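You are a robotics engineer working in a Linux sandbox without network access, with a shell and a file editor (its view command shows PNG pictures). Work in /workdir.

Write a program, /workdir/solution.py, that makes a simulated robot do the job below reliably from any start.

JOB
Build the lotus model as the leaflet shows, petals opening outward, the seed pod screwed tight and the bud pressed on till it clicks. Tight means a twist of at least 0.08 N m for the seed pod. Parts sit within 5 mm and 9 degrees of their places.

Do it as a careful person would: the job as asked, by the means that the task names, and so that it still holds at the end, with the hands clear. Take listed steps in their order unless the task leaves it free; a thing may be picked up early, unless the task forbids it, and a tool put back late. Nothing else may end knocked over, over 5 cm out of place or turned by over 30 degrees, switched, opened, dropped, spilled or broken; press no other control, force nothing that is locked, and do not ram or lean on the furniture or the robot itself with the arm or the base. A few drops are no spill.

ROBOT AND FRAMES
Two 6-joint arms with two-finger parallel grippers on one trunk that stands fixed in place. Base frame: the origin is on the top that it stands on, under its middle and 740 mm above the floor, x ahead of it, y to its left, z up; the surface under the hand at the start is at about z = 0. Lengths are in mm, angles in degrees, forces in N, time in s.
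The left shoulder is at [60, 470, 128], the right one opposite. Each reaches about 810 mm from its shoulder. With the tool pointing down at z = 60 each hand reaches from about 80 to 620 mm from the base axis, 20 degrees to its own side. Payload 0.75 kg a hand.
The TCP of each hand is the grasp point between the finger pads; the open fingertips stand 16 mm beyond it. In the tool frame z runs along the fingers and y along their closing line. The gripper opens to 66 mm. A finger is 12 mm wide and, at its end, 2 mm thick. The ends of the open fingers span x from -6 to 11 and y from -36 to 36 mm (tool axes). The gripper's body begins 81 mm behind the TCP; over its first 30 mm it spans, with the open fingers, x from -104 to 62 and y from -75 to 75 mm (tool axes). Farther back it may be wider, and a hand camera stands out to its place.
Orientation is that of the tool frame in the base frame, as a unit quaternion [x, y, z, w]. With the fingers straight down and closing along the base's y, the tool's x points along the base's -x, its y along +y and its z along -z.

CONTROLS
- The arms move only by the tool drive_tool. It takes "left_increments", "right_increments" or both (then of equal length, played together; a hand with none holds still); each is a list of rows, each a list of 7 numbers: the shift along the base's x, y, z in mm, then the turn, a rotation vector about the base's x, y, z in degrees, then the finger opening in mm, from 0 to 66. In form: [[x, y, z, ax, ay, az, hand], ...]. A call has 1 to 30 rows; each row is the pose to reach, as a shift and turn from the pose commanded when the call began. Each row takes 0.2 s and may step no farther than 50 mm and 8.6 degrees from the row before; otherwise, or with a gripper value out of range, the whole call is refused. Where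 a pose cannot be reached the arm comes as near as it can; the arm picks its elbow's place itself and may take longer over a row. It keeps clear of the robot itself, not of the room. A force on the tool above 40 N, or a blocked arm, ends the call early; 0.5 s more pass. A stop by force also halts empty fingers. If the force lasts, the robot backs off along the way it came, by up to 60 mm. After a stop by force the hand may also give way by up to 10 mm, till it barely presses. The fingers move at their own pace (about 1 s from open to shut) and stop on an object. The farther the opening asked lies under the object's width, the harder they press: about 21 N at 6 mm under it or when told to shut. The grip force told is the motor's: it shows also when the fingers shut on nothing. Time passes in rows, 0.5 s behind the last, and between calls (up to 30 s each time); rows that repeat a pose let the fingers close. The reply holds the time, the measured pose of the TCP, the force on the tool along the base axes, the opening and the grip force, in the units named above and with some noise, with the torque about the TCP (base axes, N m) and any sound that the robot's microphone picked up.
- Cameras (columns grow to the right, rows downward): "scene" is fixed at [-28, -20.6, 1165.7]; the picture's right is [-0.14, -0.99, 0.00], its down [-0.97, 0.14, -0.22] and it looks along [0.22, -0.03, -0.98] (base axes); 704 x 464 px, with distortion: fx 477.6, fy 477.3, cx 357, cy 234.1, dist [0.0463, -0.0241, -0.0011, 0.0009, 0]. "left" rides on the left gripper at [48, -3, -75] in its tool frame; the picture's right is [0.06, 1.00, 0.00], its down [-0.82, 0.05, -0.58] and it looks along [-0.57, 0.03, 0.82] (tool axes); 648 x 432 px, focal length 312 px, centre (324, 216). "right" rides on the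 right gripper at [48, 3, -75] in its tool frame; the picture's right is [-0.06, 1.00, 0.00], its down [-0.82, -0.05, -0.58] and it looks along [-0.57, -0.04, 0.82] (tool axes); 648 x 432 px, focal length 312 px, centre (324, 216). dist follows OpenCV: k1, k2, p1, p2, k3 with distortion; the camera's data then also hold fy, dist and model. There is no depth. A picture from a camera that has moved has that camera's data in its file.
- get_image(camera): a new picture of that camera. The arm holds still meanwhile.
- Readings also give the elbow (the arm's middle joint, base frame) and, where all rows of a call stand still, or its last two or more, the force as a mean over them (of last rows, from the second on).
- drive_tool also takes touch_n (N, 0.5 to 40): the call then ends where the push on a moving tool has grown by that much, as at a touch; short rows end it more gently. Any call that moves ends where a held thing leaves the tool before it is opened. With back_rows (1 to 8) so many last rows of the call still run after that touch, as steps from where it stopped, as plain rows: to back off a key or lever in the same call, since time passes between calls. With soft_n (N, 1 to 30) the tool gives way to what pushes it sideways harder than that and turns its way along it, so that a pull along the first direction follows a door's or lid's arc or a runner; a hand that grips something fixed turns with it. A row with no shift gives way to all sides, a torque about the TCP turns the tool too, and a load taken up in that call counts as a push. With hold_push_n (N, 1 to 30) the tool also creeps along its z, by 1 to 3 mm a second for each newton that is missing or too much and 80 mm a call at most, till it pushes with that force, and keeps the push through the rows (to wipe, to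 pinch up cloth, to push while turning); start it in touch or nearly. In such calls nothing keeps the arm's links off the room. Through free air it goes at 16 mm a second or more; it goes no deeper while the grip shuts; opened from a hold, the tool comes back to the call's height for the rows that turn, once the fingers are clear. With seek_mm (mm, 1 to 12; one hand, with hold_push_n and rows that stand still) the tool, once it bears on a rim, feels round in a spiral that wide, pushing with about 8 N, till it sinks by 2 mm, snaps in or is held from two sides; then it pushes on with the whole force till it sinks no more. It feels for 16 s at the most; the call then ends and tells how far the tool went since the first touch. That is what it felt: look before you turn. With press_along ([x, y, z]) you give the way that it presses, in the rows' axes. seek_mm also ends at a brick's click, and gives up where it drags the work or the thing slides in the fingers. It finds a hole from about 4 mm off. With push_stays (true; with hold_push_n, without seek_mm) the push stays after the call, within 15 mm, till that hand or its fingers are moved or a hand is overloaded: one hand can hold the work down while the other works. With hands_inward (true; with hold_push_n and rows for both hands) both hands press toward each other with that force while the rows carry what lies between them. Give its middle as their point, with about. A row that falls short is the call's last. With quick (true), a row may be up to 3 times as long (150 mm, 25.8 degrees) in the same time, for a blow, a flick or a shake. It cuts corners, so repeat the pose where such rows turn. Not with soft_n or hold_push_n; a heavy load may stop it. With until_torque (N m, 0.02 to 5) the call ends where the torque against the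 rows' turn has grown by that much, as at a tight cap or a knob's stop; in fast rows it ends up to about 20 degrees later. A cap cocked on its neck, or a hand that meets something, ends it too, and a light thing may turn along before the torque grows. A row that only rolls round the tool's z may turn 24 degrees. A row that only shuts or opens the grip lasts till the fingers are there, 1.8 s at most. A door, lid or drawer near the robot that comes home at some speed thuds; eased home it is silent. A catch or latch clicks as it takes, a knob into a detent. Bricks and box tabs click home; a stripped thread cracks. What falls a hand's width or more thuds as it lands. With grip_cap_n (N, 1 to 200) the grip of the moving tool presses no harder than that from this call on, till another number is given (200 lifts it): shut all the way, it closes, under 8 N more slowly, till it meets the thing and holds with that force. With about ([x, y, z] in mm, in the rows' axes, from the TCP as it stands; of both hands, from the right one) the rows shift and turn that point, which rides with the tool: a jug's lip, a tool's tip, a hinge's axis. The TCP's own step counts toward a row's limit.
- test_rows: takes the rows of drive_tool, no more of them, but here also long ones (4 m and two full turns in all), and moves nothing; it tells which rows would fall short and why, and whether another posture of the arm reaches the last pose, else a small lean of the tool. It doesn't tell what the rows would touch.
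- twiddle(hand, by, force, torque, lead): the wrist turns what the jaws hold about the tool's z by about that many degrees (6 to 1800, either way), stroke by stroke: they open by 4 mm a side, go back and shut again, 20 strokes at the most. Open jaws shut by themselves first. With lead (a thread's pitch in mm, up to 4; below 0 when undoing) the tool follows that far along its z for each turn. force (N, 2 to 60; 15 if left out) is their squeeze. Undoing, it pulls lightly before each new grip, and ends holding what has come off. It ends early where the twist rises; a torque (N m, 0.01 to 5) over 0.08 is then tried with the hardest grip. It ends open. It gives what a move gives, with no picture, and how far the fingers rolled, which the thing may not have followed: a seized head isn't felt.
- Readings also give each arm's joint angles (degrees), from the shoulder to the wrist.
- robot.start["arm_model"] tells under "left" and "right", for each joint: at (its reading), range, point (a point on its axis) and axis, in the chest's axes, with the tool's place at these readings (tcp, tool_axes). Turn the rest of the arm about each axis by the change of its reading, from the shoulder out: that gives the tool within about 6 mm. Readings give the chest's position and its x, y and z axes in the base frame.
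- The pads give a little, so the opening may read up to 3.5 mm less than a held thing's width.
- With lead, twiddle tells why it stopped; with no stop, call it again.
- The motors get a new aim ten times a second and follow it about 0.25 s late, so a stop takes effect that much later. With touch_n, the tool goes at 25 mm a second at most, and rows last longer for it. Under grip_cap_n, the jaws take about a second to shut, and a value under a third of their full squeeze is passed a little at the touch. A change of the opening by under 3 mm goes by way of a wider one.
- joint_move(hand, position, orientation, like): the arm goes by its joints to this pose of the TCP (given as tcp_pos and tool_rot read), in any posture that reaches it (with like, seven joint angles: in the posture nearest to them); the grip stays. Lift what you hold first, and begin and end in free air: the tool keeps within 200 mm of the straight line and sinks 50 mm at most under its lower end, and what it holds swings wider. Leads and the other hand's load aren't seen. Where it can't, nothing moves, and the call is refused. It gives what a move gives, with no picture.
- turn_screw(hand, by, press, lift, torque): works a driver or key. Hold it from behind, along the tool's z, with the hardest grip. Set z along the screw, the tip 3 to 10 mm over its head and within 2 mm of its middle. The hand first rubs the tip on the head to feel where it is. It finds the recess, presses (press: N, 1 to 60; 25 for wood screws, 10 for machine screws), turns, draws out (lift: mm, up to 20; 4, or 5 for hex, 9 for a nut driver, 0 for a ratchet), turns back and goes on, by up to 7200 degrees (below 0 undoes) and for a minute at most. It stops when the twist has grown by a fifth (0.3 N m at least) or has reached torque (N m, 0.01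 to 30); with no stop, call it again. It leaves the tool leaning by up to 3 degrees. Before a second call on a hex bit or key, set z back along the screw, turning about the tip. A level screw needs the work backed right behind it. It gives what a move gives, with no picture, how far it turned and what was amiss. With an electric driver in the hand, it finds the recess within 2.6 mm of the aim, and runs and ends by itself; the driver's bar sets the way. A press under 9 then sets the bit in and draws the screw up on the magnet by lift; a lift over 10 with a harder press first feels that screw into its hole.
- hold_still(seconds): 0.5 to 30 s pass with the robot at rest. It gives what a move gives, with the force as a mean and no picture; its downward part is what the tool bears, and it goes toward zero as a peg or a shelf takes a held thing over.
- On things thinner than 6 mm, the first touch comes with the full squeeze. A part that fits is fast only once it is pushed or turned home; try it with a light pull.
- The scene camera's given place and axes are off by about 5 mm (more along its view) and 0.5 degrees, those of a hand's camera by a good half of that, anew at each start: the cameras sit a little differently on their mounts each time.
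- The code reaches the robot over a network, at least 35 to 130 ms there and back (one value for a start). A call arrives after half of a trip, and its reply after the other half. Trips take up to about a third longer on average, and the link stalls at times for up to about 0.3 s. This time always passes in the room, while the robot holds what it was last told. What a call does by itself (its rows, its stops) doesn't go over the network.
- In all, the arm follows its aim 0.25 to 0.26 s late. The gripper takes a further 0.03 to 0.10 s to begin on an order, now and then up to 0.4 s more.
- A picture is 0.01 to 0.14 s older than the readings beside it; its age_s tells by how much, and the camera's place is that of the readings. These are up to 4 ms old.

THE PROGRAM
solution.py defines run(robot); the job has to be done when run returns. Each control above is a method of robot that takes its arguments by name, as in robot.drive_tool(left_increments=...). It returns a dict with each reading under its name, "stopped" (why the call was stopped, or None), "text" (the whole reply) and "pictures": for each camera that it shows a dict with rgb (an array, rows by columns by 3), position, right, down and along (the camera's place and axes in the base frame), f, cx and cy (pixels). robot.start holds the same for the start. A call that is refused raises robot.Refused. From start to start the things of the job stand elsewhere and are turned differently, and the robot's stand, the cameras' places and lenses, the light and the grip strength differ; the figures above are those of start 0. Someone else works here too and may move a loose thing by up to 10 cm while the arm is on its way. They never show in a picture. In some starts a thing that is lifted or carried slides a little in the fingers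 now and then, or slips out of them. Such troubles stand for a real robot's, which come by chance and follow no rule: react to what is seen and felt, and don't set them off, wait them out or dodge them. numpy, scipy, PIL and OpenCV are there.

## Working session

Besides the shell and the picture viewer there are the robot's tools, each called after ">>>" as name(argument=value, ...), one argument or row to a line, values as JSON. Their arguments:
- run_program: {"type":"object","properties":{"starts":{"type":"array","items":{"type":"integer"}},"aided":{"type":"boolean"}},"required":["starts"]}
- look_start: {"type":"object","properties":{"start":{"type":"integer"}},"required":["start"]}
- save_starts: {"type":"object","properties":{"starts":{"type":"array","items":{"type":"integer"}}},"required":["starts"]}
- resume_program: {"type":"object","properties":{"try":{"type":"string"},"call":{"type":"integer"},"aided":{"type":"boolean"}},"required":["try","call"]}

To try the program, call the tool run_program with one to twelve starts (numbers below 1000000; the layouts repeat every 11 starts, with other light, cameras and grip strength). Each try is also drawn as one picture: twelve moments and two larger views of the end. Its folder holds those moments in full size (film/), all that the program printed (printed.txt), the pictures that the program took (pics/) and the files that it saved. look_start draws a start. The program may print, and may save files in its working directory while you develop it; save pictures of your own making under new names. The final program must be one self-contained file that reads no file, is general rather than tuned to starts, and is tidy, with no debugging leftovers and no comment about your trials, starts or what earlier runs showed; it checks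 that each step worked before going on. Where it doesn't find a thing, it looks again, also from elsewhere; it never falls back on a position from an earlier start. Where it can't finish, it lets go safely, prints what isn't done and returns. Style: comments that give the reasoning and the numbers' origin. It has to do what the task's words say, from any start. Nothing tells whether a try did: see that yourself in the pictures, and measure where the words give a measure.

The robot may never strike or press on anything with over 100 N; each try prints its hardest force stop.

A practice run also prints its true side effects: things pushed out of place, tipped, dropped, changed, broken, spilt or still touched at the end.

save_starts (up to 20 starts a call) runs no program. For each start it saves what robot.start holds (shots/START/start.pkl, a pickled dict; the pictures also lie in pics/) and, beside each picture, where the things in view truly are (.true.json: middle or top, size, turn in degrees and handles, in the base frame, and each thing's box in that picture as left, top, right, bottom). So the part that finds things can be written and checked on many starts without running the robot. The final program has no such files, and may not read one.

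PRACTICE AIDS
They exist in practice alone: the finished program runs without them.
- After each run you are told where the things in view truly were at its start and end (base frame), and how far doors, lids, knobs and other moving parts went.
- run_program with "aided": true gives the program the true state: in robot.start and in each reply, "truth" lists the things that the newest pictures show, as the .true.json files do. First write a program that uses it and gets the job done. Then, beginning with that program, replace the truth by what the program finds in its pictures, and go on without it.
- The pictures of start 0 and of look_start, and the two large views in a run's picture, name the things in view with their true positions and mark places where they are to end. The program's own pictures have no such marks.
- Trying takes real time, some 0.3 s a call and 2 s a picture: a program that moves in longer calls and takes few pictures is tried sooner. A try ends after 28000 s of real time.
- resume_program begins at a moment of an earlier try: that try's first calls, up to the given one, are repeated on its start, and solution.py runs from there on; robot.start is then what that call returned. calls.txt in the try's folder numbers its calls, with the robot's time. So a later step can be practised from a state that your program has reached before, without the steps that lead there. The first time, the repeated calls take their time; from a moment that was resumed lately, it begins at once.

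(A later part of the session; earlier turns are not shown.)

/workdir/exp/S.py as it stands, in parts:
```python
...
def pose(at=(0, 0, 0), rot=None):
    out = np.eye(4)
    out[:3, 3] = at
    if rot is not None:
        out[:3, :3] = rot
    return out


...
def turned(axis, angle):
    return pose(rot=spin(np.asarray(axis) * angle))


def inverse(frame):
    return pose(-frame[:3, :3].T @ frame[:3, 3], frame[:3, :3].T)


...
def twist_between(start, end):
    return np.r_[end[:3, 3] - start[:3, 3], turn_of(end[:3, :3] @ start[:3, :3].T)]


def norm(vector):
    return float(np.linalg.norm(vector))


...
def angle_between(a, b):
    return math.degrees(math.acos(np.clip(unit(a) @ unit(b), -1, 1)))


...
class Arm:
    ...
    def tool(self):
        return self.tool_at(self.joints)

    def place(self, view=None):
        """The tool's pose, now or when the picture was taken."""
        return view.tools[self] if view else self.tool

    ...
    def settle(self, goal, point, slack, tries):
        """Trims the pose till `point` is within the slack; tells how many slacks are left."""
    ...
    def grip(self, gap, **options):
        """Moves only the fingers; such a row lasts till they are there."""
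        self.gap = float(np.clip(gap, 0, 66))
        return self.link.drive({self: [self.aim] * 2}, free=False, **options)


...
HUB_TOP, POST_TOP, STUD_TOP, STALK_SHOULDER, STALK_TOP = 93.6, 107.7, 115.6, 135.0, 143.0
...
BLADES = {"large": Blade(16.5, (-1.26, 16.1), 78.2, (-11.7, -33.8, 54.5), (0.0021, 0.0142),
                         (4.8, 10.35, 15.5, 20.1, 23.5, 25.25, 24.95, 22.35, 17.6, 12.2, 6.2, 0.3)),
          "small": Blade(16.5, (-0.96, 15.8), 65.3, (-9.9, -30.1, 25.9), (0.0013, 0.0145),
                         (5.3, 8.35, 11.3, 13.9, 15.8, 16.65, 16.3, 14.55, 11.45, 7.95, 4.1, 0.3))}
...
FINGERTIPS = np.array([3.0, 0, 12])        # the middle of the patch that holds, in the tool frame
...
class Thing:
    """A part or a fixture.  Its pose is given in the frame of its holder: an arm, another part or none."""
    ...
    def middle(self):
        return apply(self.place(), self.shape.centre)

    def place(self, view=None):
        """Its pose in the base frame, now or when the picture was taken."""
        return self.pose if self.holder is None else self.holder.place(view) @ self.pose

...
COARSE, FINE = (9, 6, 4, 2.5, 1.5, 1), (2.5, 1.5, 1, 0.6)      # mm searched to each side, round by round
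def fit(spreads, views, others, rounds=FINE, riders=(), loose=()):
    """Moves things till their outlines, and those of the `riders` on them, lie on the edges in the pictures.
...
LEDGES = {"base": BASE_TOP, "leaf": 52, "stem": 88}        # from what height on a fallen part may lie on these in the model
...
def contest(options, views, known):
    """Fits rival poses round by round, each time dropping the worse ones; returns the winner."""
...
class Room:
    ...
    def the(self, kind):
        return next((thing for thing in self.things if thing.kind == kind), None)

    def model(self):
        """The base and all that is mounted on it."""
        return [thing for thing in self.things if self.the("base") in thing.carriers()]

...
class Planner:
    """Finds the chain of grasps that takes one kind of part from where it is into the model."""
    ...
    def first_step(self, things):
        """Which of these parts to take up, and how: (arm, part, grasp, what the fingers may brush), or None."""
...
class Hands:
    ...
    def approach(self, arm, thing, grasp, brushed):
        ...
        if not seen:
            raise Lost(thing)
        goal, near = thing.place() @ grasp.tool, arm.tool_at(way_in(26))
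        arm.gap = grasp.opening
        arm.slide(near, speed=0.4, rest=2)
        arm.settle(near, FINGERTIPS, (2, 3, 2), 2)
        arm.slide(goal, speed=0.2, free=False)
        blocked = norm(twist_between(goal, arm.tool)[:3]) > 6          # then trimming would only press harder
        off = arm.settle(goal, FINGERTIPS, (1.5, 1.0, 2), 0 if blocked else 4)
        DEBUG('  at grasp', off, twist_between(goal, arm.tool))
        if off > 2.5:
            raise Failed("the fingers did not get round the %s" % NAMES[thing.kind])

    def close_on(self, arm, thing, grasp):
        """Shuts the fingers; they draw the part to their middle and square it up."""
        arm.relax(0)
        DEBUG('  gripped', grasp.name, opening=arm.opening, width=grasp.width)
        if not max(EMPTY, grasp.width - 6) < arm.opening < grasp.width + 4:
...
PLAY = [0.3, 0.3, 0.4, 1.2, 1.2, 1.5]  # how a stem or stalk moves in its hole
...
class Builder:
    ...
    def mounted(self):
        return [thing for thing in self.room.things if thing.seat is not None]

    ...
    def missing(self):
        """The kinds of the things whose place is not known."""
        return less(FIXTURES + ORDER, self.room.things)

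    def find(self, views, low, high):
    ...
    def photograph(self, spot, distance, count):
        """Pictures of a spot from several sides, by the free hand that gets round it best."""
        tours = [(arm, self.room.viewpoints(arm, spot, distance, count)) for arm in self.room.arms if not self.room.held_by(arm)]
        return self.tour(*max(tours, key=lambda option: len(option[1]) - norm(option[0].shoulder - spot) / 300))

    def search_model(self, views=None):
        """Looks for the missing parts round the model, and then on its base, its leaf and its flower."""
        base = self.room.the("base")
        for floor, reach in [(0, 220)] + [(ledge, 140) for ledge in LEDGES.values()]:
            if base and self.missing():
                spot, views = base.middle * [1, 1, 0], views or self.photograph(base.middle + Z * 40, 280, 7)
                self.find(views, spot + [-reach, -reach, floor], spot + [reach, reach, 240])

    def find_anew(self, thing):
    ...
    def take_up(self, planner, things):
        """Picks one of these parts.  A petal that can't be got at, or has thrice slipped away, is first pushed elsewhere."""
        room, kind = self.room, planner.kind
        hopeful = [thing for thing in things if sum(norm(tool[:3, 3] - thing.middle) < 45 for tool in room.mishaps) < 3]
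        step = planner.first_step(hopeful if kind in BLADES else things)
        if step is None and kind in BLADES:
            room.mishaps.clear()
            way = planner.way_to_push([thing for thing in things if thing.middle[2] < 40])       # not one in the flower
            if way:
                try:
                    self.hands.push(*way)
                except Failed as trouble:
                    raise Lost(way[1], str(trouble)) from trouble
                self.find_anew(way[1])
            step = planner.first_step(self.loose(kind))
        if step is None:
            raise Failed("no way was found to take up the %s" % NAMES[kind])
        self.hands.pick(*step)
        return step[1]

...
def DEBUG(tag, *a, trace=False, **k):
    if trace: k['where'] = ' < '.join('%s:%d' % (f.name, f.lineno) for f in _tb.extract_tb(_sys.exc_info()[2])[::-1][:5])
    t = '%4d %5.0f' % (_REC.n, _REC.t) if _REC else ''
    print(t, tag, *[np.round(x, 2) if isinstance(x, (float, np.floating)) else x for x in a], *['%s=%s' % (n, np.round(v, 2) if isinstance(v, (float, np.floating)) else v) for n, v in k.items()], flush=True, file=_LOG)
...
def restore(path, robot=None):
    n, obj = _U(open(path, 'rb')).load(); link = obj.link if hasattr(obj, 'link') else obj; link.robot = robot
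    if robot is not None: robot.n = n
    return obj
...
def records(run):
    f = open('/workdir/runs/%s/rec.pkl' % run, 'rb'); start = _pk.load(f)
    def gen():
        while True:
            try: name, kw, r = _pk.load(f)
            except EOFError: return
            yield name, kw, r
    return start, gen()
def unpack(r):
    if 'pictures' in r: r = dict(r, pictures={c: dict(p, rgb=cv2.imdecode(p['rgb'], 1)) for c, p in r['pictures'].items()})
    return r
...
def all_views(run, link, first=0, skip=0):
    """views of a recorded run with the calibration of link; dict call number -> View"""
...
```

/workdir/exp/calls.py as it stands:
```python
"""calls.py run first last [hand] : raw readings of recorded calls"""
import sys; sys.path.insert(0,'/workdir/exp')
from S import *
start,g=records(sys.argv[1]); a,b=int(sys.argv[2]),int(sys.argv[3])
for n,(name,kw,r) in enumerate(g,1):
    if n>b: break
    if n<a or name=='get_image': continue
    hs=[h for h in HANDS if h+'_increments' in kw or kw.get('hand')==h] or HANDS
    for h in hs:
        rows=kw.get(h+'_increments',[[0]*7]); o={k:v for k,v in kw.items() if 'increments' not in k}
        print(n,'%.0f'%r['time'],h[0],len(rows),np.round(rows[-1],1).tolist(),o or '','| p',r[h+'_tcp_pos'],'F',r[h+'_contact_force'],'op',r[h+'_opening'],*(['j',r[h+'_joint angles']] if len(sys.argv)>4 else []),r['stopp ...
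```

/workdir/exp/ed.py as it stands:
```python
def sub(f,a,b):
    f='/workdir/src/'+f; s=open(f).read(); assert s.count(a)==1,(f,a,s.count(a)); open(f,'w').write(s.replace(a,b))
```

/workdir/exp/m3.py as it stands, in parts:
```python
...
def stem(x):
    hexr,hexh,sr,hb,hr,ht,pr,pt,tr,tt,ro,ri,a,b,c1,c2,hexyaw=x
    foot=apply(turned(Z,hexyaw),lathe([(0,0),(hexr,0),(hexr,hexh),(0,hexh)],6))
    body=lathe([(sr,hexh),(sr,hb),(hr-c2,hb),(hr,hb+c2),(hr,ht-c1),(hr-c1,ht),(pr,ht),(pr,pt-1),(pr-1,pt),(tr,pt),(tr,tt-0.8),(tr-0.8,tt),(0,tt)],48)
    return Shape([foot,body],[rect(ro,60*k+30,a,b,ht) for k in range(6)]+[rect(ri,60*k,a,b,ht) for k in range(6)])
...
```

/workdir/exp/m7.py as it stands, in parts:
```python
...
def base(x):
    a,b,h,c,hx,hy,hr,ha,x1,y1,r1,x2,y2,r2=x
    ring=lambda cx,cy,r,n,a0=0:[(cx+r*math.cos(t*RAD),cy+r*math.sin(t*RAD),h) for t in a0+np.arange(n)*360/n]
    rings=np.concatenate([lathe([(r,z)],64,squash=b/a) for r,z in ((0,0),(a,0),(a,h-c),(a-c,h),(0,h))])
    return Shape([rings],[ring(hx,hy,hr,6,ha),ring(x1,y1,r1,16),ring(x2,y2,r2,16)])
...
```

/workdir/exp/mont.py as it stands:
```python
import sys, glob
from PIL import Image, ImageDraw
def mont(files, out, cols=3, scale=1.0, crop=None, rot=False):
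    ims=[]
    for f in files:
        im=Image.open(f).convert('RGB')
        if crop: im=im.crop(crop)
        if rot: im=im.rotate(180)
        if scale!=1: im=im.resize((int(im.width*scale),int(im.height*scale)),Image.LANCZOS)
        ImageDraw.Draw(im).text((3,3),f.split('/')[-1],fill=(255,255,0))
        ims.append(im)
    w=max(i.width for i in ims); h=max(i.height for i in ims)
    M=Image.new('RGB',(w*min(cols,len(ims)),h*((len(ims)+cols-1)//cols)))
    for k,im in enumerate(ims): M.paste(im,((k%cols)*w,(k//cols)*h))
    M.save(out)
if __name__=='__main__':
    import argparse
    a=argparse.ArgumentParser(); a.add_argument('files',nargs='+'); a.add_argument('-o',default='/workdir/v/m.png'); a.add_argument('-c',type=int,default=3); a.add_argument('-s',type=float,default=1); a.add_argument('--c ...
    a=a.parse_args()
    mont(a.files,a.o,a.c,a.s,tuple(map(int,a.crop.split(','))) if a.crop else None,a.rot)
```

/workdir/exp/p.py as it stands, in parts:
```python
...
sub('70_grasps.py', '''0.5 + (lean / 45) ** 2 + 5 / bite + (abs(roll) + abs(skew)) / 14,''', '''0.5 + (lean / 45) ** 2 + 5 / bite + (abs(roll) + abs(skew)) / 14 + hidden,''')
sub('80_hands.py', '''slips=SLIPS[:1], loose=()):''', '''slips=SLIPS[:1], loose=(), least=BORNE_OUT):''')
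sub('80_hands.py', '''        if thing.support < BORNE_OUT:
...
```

```bash
cd /workdir; ls -v runs/022_start95/dv | awk '$0>="1030" && $0<"1200"' | tr '\n' ' '; python3 exp/mont.py $(ls -v runs/022_start95/dv/* | awk -F/ '$4>="1034" && $4<"1175"' | sed -n '1p;$p') runs/022_start95/film/$(ls runs/022_start95/film | tail -1) -o /tmp/m.png -c 2 -s 0.6; ls runs/022_start95/film; cd exp; python3 calls.py 022_start95 1166 1174 j | cut -c1-200;  python3 calls.py 022_start95 1036 1040 j | cut -c1-200
```

```text
1033_watch_small_l.jpg 1033_watch_small_r.jpg 1037_sight_small_l.jpg 1059_sight_small_l.jpg 1081_sight_small_l.jpg 1103_sight_small_l.jpg 1125_sight_small_l.jpg 1147_sight_small_l.jpg 1167_sight_small_l.jpg 1193_sight_small_l.jpg 00_0s.png
01_58s.png
02_111s.png
03_223s.png
04_353s.png
05_564s.png
06_912s.png
07_1127s.png
08_1390s.png
09_1713s.png
10_2105s.png
11_2537s.png
1166 2039 l 16 [8.0, -51.6, -92.7, 26.4, -12.0, -52.1, 50.0]  | p [306.1, 168.2, 54.2] F [-2.8, 6.6, 2.1] op 49.9 j [62.0, 3.9, 0.0, 128.8, -48.7, 30.3, -102.8]   
1168 2042 l 8 [9.0, 4.4, -26.8, -1.9, -1.1, 0.3, 24.0]  | p [316.8, 166.7, 31.5] F [0.6, -2.3, 3.6] op 24.0 j [60.5, 7.8, 0.0, 130.6, -62.5, 24.7, -88.8]   
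1169 2044 l 6 [17.5, -12.9, -15.1, -1.1, -0.5, -0.0, 24.0]  | p [329.8, 157.4, 14.6] F [-4.7, 3.9, 2.4] op 24.2 j [59.1, 12.4, 0.0, 128.4, -68.1, 22.5, -83.6]   
1170 2044 l 2 [-1.3, 2.0, -0.9, -0.1, 1.5, 0.0, 24.0]  | p [330.5, 157.4, 14.6] F [-5.4, 2.7, 9.0] op 23.9 j [58.5, 12.3, 0.0, 128.3, -66.5, 21.5, -85.9]   
1171 2045 l 2 [0.6, 2.1, -1.7, 0.7, -0.3, 0.4, 24.0]  | p [330.7, 157.5, 14.7] F [-3.4, 3.8, 5.3] op 23.6 j [58.5, 12.3, 0.0, 128.2, -66.3, 21.6, -85.7]   
1172 2046 l 2 [-0.0, 0.5, -0.9, 0.4, -0.1, -0.3, 24.0]  | p [330.7, 157.5, 14.6] F [-4.6, 3.8, 6.9] op 23.6 j [58.7, 12.4, 0.0, 128.1, -66.2, 22.0, -85.8]   
1173 2047 l 2 [-3.3, 3.5, -3.8, -0.2, 0.8, -0.5, 24.0]  | p [330.6, 157.4, 14.6] F [-3.1, -1.8, 12.5] op 23.9 j [58.5, 12.3, 0.0, 128.4, -67.2, 21.4, -85.4]   
1174 2048 l 1 [2.2, -6.3, 11.0, -1.0, -1.2, -0.2, 24.0]  | p [330.5, 157.4, 14.6] F [-0.3, -0.6, 3.9] op 24.0 j [58.5, 12.3, 0.0, 128.4, -67.1, 21.3, -85.7]   
1036 1759 l 17 [13.0, -43.8, -113.9, 22.2, -17.3, -58.3, 50.0]  | p [281.4, 147.8, 51.7] F [-2.4, 6.7, 1.2] op 50.2 j [72.3, 9.7, 0.0, 122.9, -52.5, 45.5, -58.3]   
1038 1761 l 7 [10.8, 2.3, -25.5, 0.6, -2.6, 0.8, 20.0]  | p [293.6, 145.7, 31.2] F [-1.1, -1.7, 3.1] op 19.9 j [71.8, 14.2, 0.0, 123.3, -60.6, 43.8, -49.9]   
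1039 1763 l 6 [18.7, -7.1, -16.2, -0.9, -0.3, 0.0, 20.0]  | p [307.7, 139.5, 17.4] F [-13.3, 13.6, 17.2] op 20.9 j [69.8, 17.3, 0.0, 122.2, -64.5, 41.2, -46.9]   
1040 1764 l 1 [-4.6, -2.0, 11.0, -0.8, -0.4, -0.6, 20.0]  | p [307.9, 139.6, 17.2] F [-0.2, -0.7, -0.4] op 19.9 j [69.8, 17.4, 0.0, 122.1, -64.3, 41.3, -47.4]   
```

View /tmp/m.png

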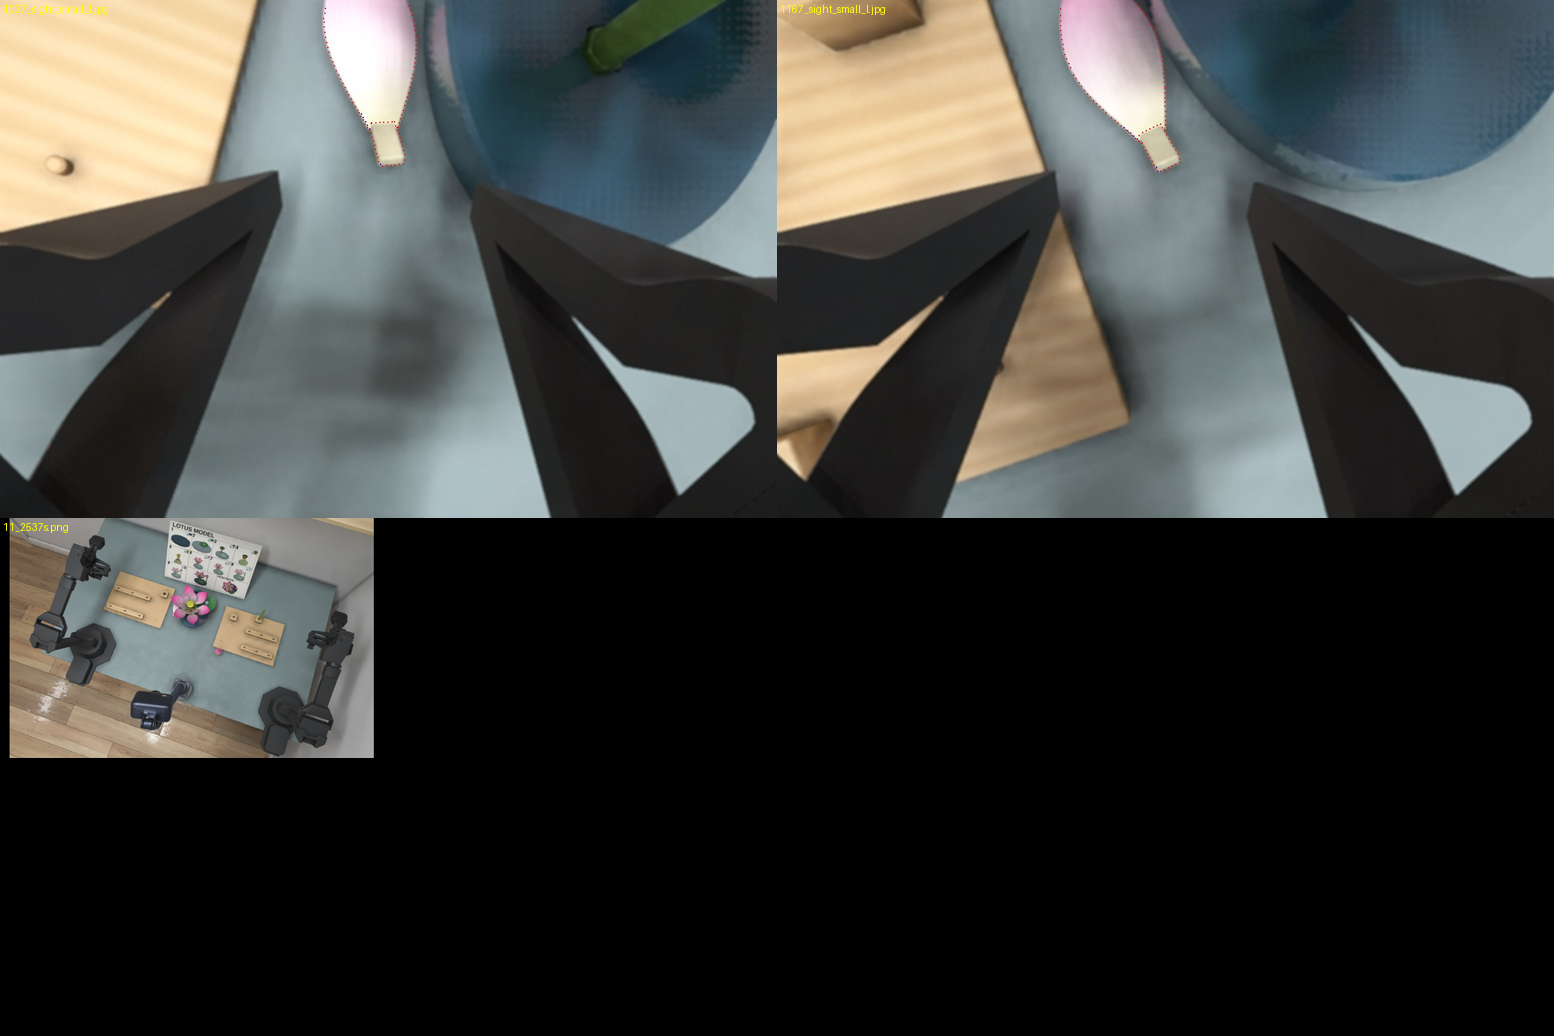

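```bash
cd /workdir; for f in runs/01[79]_*/log.txt runs/022_*/log.txt; do awk -v f=${f:5:11} '/ plan /{p=$0; sub(/.*\] /,"",p); sub(/cost.*/,"",p)} / next /{p="HO " $0; sub(/ .*grasp=/," ",p); sub(/at=.*/,"",p)} / push [lr]/{p="push"} /at grasp/{g=$0; sub(/.*at grasp/,"",g)} /did not get round/{print f, p, "|", g}' $f; done | grep -v start95 | cut -c1-130
```

```text
017_start45 HO None  |  2.51 [ 0.96 -0.34  2.5   0.07 -0.08 -0.15]
017_start48 across 0.55 0 1 -15 1 3  |  2.82 [-0.39 -0.46  2.81 -0.34 -1.    0.05]
017_start52 tab 1 30 1 2  |  2.55 [ 0.83 -0.56  2.55  0.28 -0.08 -0.9 ]
019_start66 HO end 0 0  |  4.73 [ 5.21  4.69  4.68 -0.18 -0.49  0.52]
019_start66 tab -1 -30 1 2 -18 -22  |  2.64 [ 1.22 -1.8   2.65  0.22 -1.16 -0.6 ]
019_start70 across 0.55 0 1 -15 1 3  |  3.36 [-0.65 -1.08  3.36 -0.31 -1.61 -0.46]
019_start70 across 0.55 0 -1 -15 1 3  |  2.74 [-0.41 -0.58  2.71 -0.13 -1.05  0.03]
019_start70 across 0.55 0 1 30 1 3  |  2.97 [ 0.7   1.9   3.13  0.73 -0.65  1.19]
019_start79 tab -1 0 1 2 -18 0  |  2.86 [ 0.82 -1.12  2.93 -0.07 -1.16 -0.56]
019_start79 tab 1 15 1 2 -18 0  |  3.29 [ 0.73 -1.48  3.35  0.05 -1.15 -0.84]
019_start79 tab -1 15 1 2 -18 0  |  2.88 [ 0.9  -0.58  2.99 -0.37 -0.93 -0.59]
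022_start90 tab -1 -15 1 2 -18 0  |  2.8 [ 0.96  0.14  2.79  0.17 -0.03 -0.01]
022_start90 tab -1 0 1 2 -18 0  |  4.0 [ 0.43 -0.03  3.98  0.71 -1.22 -0.41]
022_start90 tab 1 15 1 2 -18 0  |  3.47 [ 1.54 -1.93  3.54  0.13 -1.37 -0.91]
022_start90 tab -1 0 1 2 -18 0  |  4.13 [ 1.3  -2.24  4.23 -0.23 -1.3  -0.59]
022_start91 tab 1 30 -1 2 -18 0  |  2.88 [-1.32 -0.31  2.85  1.01 -0.18  0.71]
022_start94 tab 1 30 -1 2 0 0  |  6.48 [ 0.67 -0.15  6.49 -0.29 -0.38 -0.07]
022_start94 across 0.45 0 1 -15 -1 5  |  3.82 [ 0.59  0.54  3.78 -0.94 -0.28  0.19]
022_start94 tab 1 30 -1 2 18 0  |  5.19 [-0.22 -0.44  5.02 -1.83 -2.32  0.39]
022_start96 end 0 -40  |  4.27 [-1.39 -2.28  4.36 -0.05  0.54 -0.62]
022_start98 tab 1 30 -1 2 18 0  |  4.91 [ 1.13 -0.74  4.77 -1.84 -2.45  0.24]
022_start98 tab 1 30 -1 2 18 0  |  3.74 [-0.17 -0.46  3.63 -1.4  -2.46  0.31]
022_start98 tab 1 30 -1 2 18 0  |  4.14 [ 2.02 -2.6   4.09 -0.7  -1.21  0.1 ]
022_start98 tab 1 30 -1 2 18 0  |  4.34 [-0.42 -1.29  4.27 -0.83 -2.16  0.86]
```

```bash
cd /workdir/exp; cat > pics22.py <<'E'
import sys; sys.path.insert(0,'/workdir/exp')
from S import *
rows=[]
for run,n in (('022_start89',995),('022_start91',1022),('022_start93',995),('022_start88',971)):
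    start,g=records(run); ims=[]
    for k,(name,kw,r) in enumerate(g,1):
        if k>n: break
        if name=='get_image' and k>n-15: ims.append(unpack(r)['pictures'][kw['camera']]['rgb'][40:330,170:480])
    rows.append(np.hstack(ims[-7::1][:5]))
cv2.imwrite('/tmp/m.png',np.vstack(rows[:3])[...,::-1])
E
python3 pics22.py; grep -E "found; missing|REFOUND|plan " ../runs/022_start88/log.txt | tail -12 | cut -c1-120; grep -E "REFOUND|plan |missing" ../runs/022_start91/log.txt | tail -30 | cut -c1-120 | awk '!s[$3 $4 $5 $6]++'
```

```text
 971  1737 found; missing ['small']
 971  1737 found; missing ['small']
 971  1737 REFOUND
 971  1737 plan right [ 450. -352.    3.] tab -1 -30 1 2 -18 -22 cost=29.58 brushed=0
1047  1876 found; missing ['small']
1047  1876 found; missing ['small']
1047  1876 found; missing ['small']
1047  1876 found; missing ['small']
1120  2016 found; missing []
1120  2016 plan right [ 559. -559.    2.] across 0.55 0 1 -15 1 5 cost=22.2 brushed=0
1181  2119 plan right [ 391. -397.   83.] round 0 15 0 cost=8.26 brushed=0
1209  2160 plan right [ 354. -161.   14.] round 0 75 0 cost=10.85 brushed=0
 824  1402 found; missing []
 824  1402 REFOUND small [ 235. -158.    7.] 0.84 t79
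 824  1402 plan right [ 235. -158.    7.] across 0.55 0 1 -15 1 8 cost=15.25 brushed=0
 866  1463 plan right [ 432. -288.    9.] tab -1 -15 1 2 0 0 cost=17.45 brushed=0
 915  1542 plan right [ 490. -285.    1.] tab -1 -15 1 2 0 0 cost=17.31 brushed=0
 962  1613 plan right [ 442. -407.    1.] tab -1 -15 1 2 0 0 cost=18.35 brushed=0
1006  1691 found; missing ['small']
1022  1718 REFOUND
1022  1718 plan right [462.   7.   0.] tab -1 -45 1 2 18 -22 cost=24.59 brushed=0
1175  1954 REFOUND small [ 166. -198.    2.] 0.83 t68
1175  1954 plan right [ 166. -198.    2.] across 0.55 0 -1 -15 1 5 cost=17.44 brushed=0
```

View /tmp/m.png

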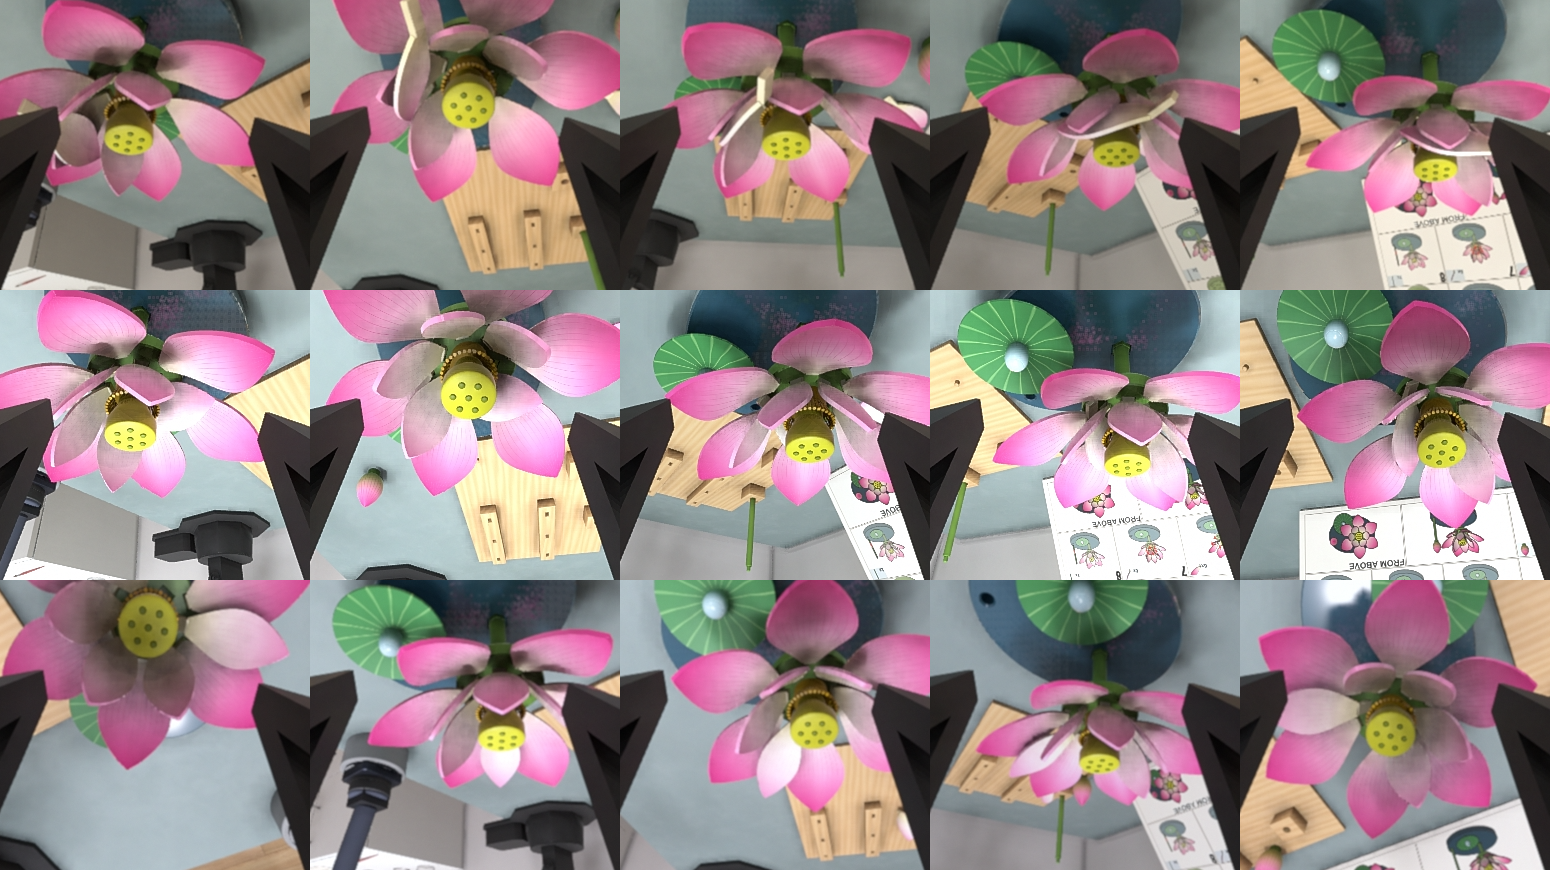

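```bash
cd /workdir/exp; cat > inflower.py <<'E'
import sys,glob,time; sys.path.insert(0,'/workdir/exp')
from S import *
import S
S.VERBOSE=False
def load(run,n):
    cks=sorted(glob.glob('/workdir/runs/%s/ck/*before*'%run)); ck=[c for c in cks if int(c.split('/')[-1][:4])>=n][0]
    B=restore(ck); V=all_views(run,B.link,0,n-16); V=[v for k,v in V.items() if k<=n][-7:]
    return B,V
for run,n in (('022_start93',995),('022_start91',1022),('022_start89',995),('022_start88',971),('022_start93',791)):
    B,V=load(run,n); room=B.room; stem=room.the('stem'); known=room.things; model=room.model(); base=room.the('base')
    fit({base:[5,5,2,.3,.3,3],**{t:PLAY for t in model if t.holder is base}},V,known,COARSE+(0.6,),model)
    t0=time.process_time(); out=[]
    for yaw in range(0,360,15):
        opts=[Thing('small',stem.place()@turned(Z,yaw)@pose((r,0,HUB_TOP+z))@turned(Y,tilt)) for r,z,tilt in ((18,2,25),(30,6,30))]
        t=contest(opts,V,known); twice=any(o.kind=='small' and norm(o.middle-t.middle)<15 for o in known)
        loc=inverse(stem.place())@t.pose
        out.append((t.support,t.seen,twice,yaw,t.middle.round(),np.hypot(*loc[:2,3]).round(),(loc[2,3]-HUB_TOP).round(),round(angle_between(loc[:3,2],Z))))
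    print(run,n,'%.0fs'%(time.process_time()-t0),'mounted',[round(t.support,2) for t in model if t.kind=='small'])
    for o in sorted(out,key=lambda o:-o[0])[:5]: print('   %.2f'%o[0],*o[1:])
E
export OMP_NUM_THREADS=1 OPENBLAS_NUM_THREADS=1; time python3 inflower.py
```

```text
022_start93 995 10s mounted [0.39, 0.19, 0.63, 0.59]
   0.74 263 False 60 [275.  42. 121.] 17.0 -2.0 34
   0.43 142 False 135 [341.  46. 124.] 27.0 -6.0 25
   0.39 182 False 105 [304.  31. 121.] 28.0 -12.0 17
   0.37 128 False 210 [363. 101. 122.] 35.0 -3.0 34
   0.34 130 False 150 [347.  47. 132.] 19.0 17.0 49
022_start91 1022 9s mounted [0.28, 0.77, 0.65, 0.72]
   0.38 288 False 30 [339.  26. 130.] 20.0 20.0 52
   0.38 198 False 90 [358.  70. 123.] 30.0 -7.0 15
   0.34 300 False 195 [284. 127. 126.] 34.0 -1.0 23
   0.34 273 False 210 [276. 118. 126.] 31.0 -2.0 18
   0.32 162 False 105 [354.  83. 127.] 27.0 -2.0 20
022_start89 995 10s mounted [0.24, 0.31, 0.67, 0.23]
   0.39 195 False 90 [385.  71. 123.] 30.0 -9.0 14
   0.36 249 False 30 [363.  28. 130.] 20.0 16.0 48
   0.31 145 False 105 [384.  86. 128.] 28.0 -3.0 15
   0.27 286 False 45 [365.  40. 127.] 25.0 -4.0 21
   0.26 229 False 150 [358. 119. 121.] 26.0 -9.0 16
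022_start88 971 10s mounted [0.76, 0.67, 0.45, 0.82]
   0.38 254 False 315 [ 140. -142.  120.] 25.0 -5.0 29
   0.38 148 False 90 [ 245. -115.  120.] 36.0 -3.0 35
   0.35 217 False 330 [ 143. -145.  128.] 30.0 -3.0 19
   0.32 340 False 45 [ 206. -161.  124.] 31.0 -5.0 23
   0.32 164 False 210 [170. -52. 129.] 22.0 13.0 46
022_start93 791 9s mounted [0.68]
   0.49 207 False 135 [337.  49. 125.] 25.0 -6.0 28
   0.39 225 False 75 [294.  33. 122.] 26.0 -9.0 24
   0.39 221 False 210 [349.  96. 119.] 23.0 -10.0 26
   0.35 144 False 150 [348.  47. 133.] 18.0 21.0 52
   0.35 201 False 45 [256.  52. 120.] 30.0 -9.0 22
real	1m16.775s
user	1m15.979s
sys	0m0.663s
```

```bash
cd /workdir/exp; python3 - <<'E'
from ed import sub
sub('90_job.py','''        base = self.room.the("base")
        for floor, reach in [(0, 220)] + [(ledge, 140) for ledge in LEDGES.values()]:
            if base and self.missing():
                spot, views = base.middle * [1, 1, 0], views or self.photograph(base.middle + Z * 40, 280, 7)
                self.find(views, spot + [-reach, -reach, floor], spot + [reach, reach, 240])
''','''        base, stem, things = self.room.the("base"), self.room.the("stem"), self.room.things
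        for floor, reach in [(0, 220)] + [(ledge, 140) for ledge in LEDGES.values()]:
            if base and self.missing():
                spot, views = base.middle * [1, 1, 0], views or self.photograph(base.middle + Z * 40, 280, 7)
                self.find(views, spot + [-reach, -reach, floor], spot + [reach, reach, 240])
        # Among the petals only its outline shows a fallen one.  It is apt to slide down till its tab meets the hub.
        for kind in set(self.missing()) & set(BLADES) if any(thing.kind in BLADES for thing in self.mounted()) else ():
            places = [stem.place() @ turned(Z, yaw) @ pose((20, 0, HUB_TOP)) @ turned(Y, 30) for yaw in range(0, 360, 15)]
            petal = contest([Thing(kind, where) for where in places], views, things)
            DEBUG('  in the flower', petal.kind, petal.support, petal.middle)
            things += [petal] * (petal.support > 0.6)
''')
sub('80_hands.py','''        off = arm.settle(goal, FINGERTIPS, (1.5, 1.0, 2), 0 if blocked else 4)
        DEBUG('  at grasp', off, twist_between(goal, arm.tool))
        if off > 2.5:
''','''        off = arm.settle(goal, FINGERTIPS, (1.5, 1.0, 2), 0 if blocked else 4)
        DEBUG('  at grasp', off, twist_between(goal, arm.tool))
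        if off > 1.5 and not blocked and grasp.width and abs(goal[2, 1]) > 0.15:
            # A hand that is rolled over stands on its lower finger, and gets deeper as that comes in.
            arm.grip(grasp.width + 5)
            off = arm.settle(goal, FINGERTIPS, (1.5, 1.0, 2), 2)
            DEBUG('  at grasp, narrowed', off, twist_between(goal, arm.tool))
        if off > (2.5 if room.mishaps_at(thing) < 2 else 5):           # a grip that misses at least shifts the part
''')
sub('60_room.py','''    def model(self):''','''    def mishaps_at(self, thing):
        return sum(norm(tool[:3, 3] - thing.middle) < 45 for tool in self.mishaps)

    def model(self):''')
sub('90_job.py','''if sum(norm(tool[:3, 3] - thing.middle) < 45 for tool in room.mishaps) < 3]''','''if room.mishaps_at(thing) < 3]''')
E
cd ..; python3 build.py; cd exp; cat > inflower2.py <<'E'
import sys,glob,time; sys.path.insert(0,'/workdir/exp')
from S import *
import S
for run,n in (('022_start93',995),('022_start91',1022),('022_start89',995),('022_start88',971),('022_start93',791)):
    cks=sorted(glob.glob('/workdir/runs/%s/ck/*before*'%run)); ck=[c for c in cks if int(c.split('/')[-1][:4])>=n][0]
    B=restore(ck); V=all_views(run,B.link,0,n-16); V=[v for k,v in V.items() if k<=n][-7:]; was=list(B.room.things)
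    print(run); B.search_model(V)
    for t in B.room.things:
        if t not in was: st=Planner(B.room,t.kind).first_step([t]); print('    step',st and (st[0].name,st[2].name))
E
export OMP_NUM_THREADS=1 OPENBLAS_NUM_THREADS=1; time python3 inflower2.py | grep -v -E "tray|found;"
```

```text
022_start93
   in the flower small 0.74 [274.93  41.82 121.4 ]
 plan right [275.  42. 121.] flat -1 15 cost=0.71 brushed=0
    step ('right', 'flat -1 15')
022_start91
   in the flower small 0.38 [339.97  32.06 118.87]
022_start89
   in the flower small 0.35 [314.96  25.71 119.19]
022_start88
   in the flower small 0.46 [ 141.52 -141.02  119.29]
022_start93
   in the flower small 0.37 [293.29  32.29 122.51]
real	0m33.233s
user	0m32.154s
sys	0m0.810s
```

```bash
cd /workdir; ls; ls src; wc -l src/*; cat build.py; cat exp/full.py; ls runs | tail -15
```

```text
build.py
dev.py
exp
pics
runs
shots
solution.py
src
start0
v
00_head.py
10_geometry.py
20_arm.py
30_calib.py
40_shape.py
45_parts.py
50_seeing.py
55_finding.py
60_room.py
70_grasps.py
75_plan.py
80_hands.py
90_job.py
    27 src/00_head.py
    84 src/10_geometry.py
   314 src/20_arm.py
   219 src/30_calib.py
   114 src/40_shape.py
   102 src/45_parts.py
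   232 src/50_seeing.py
   199 src/55_finding.py
   254 src/60_room.py
   107 src/70_grasps.py
   201 src/75_plan.py
   408 src/80_hands.py
   266 src/90_job.py
  2527 total
import sys, glob, re
src=''.join(open(f).read() for f in sorted(glob.glob('/workdir/src/*.py')))
arg=sys.argv[1] if len(sys.argv)>1 else None
if arg=='final':
    src=re.sub(r'(?m)^\s*(DEBUG\w*|CHECKPOINT)\(.*\n','',src)
    open('/workdir/solution.py','w').write(src.rstrip()+'\n')
else:
    dev=src+open('/workdir/dev.py').read()
    open('/workdir/exp/S.py','w').write(dev)
    if arg: open('/workdir/solution.py','w').write(dev+open(arg).read())

020_start83
020_start84
020_start87
021_start83
022_start88
022_start89
022_start90
022_start91
022_start92
022_start93
022_start94
022_start95
022_start96
022_start97
022_start98
```

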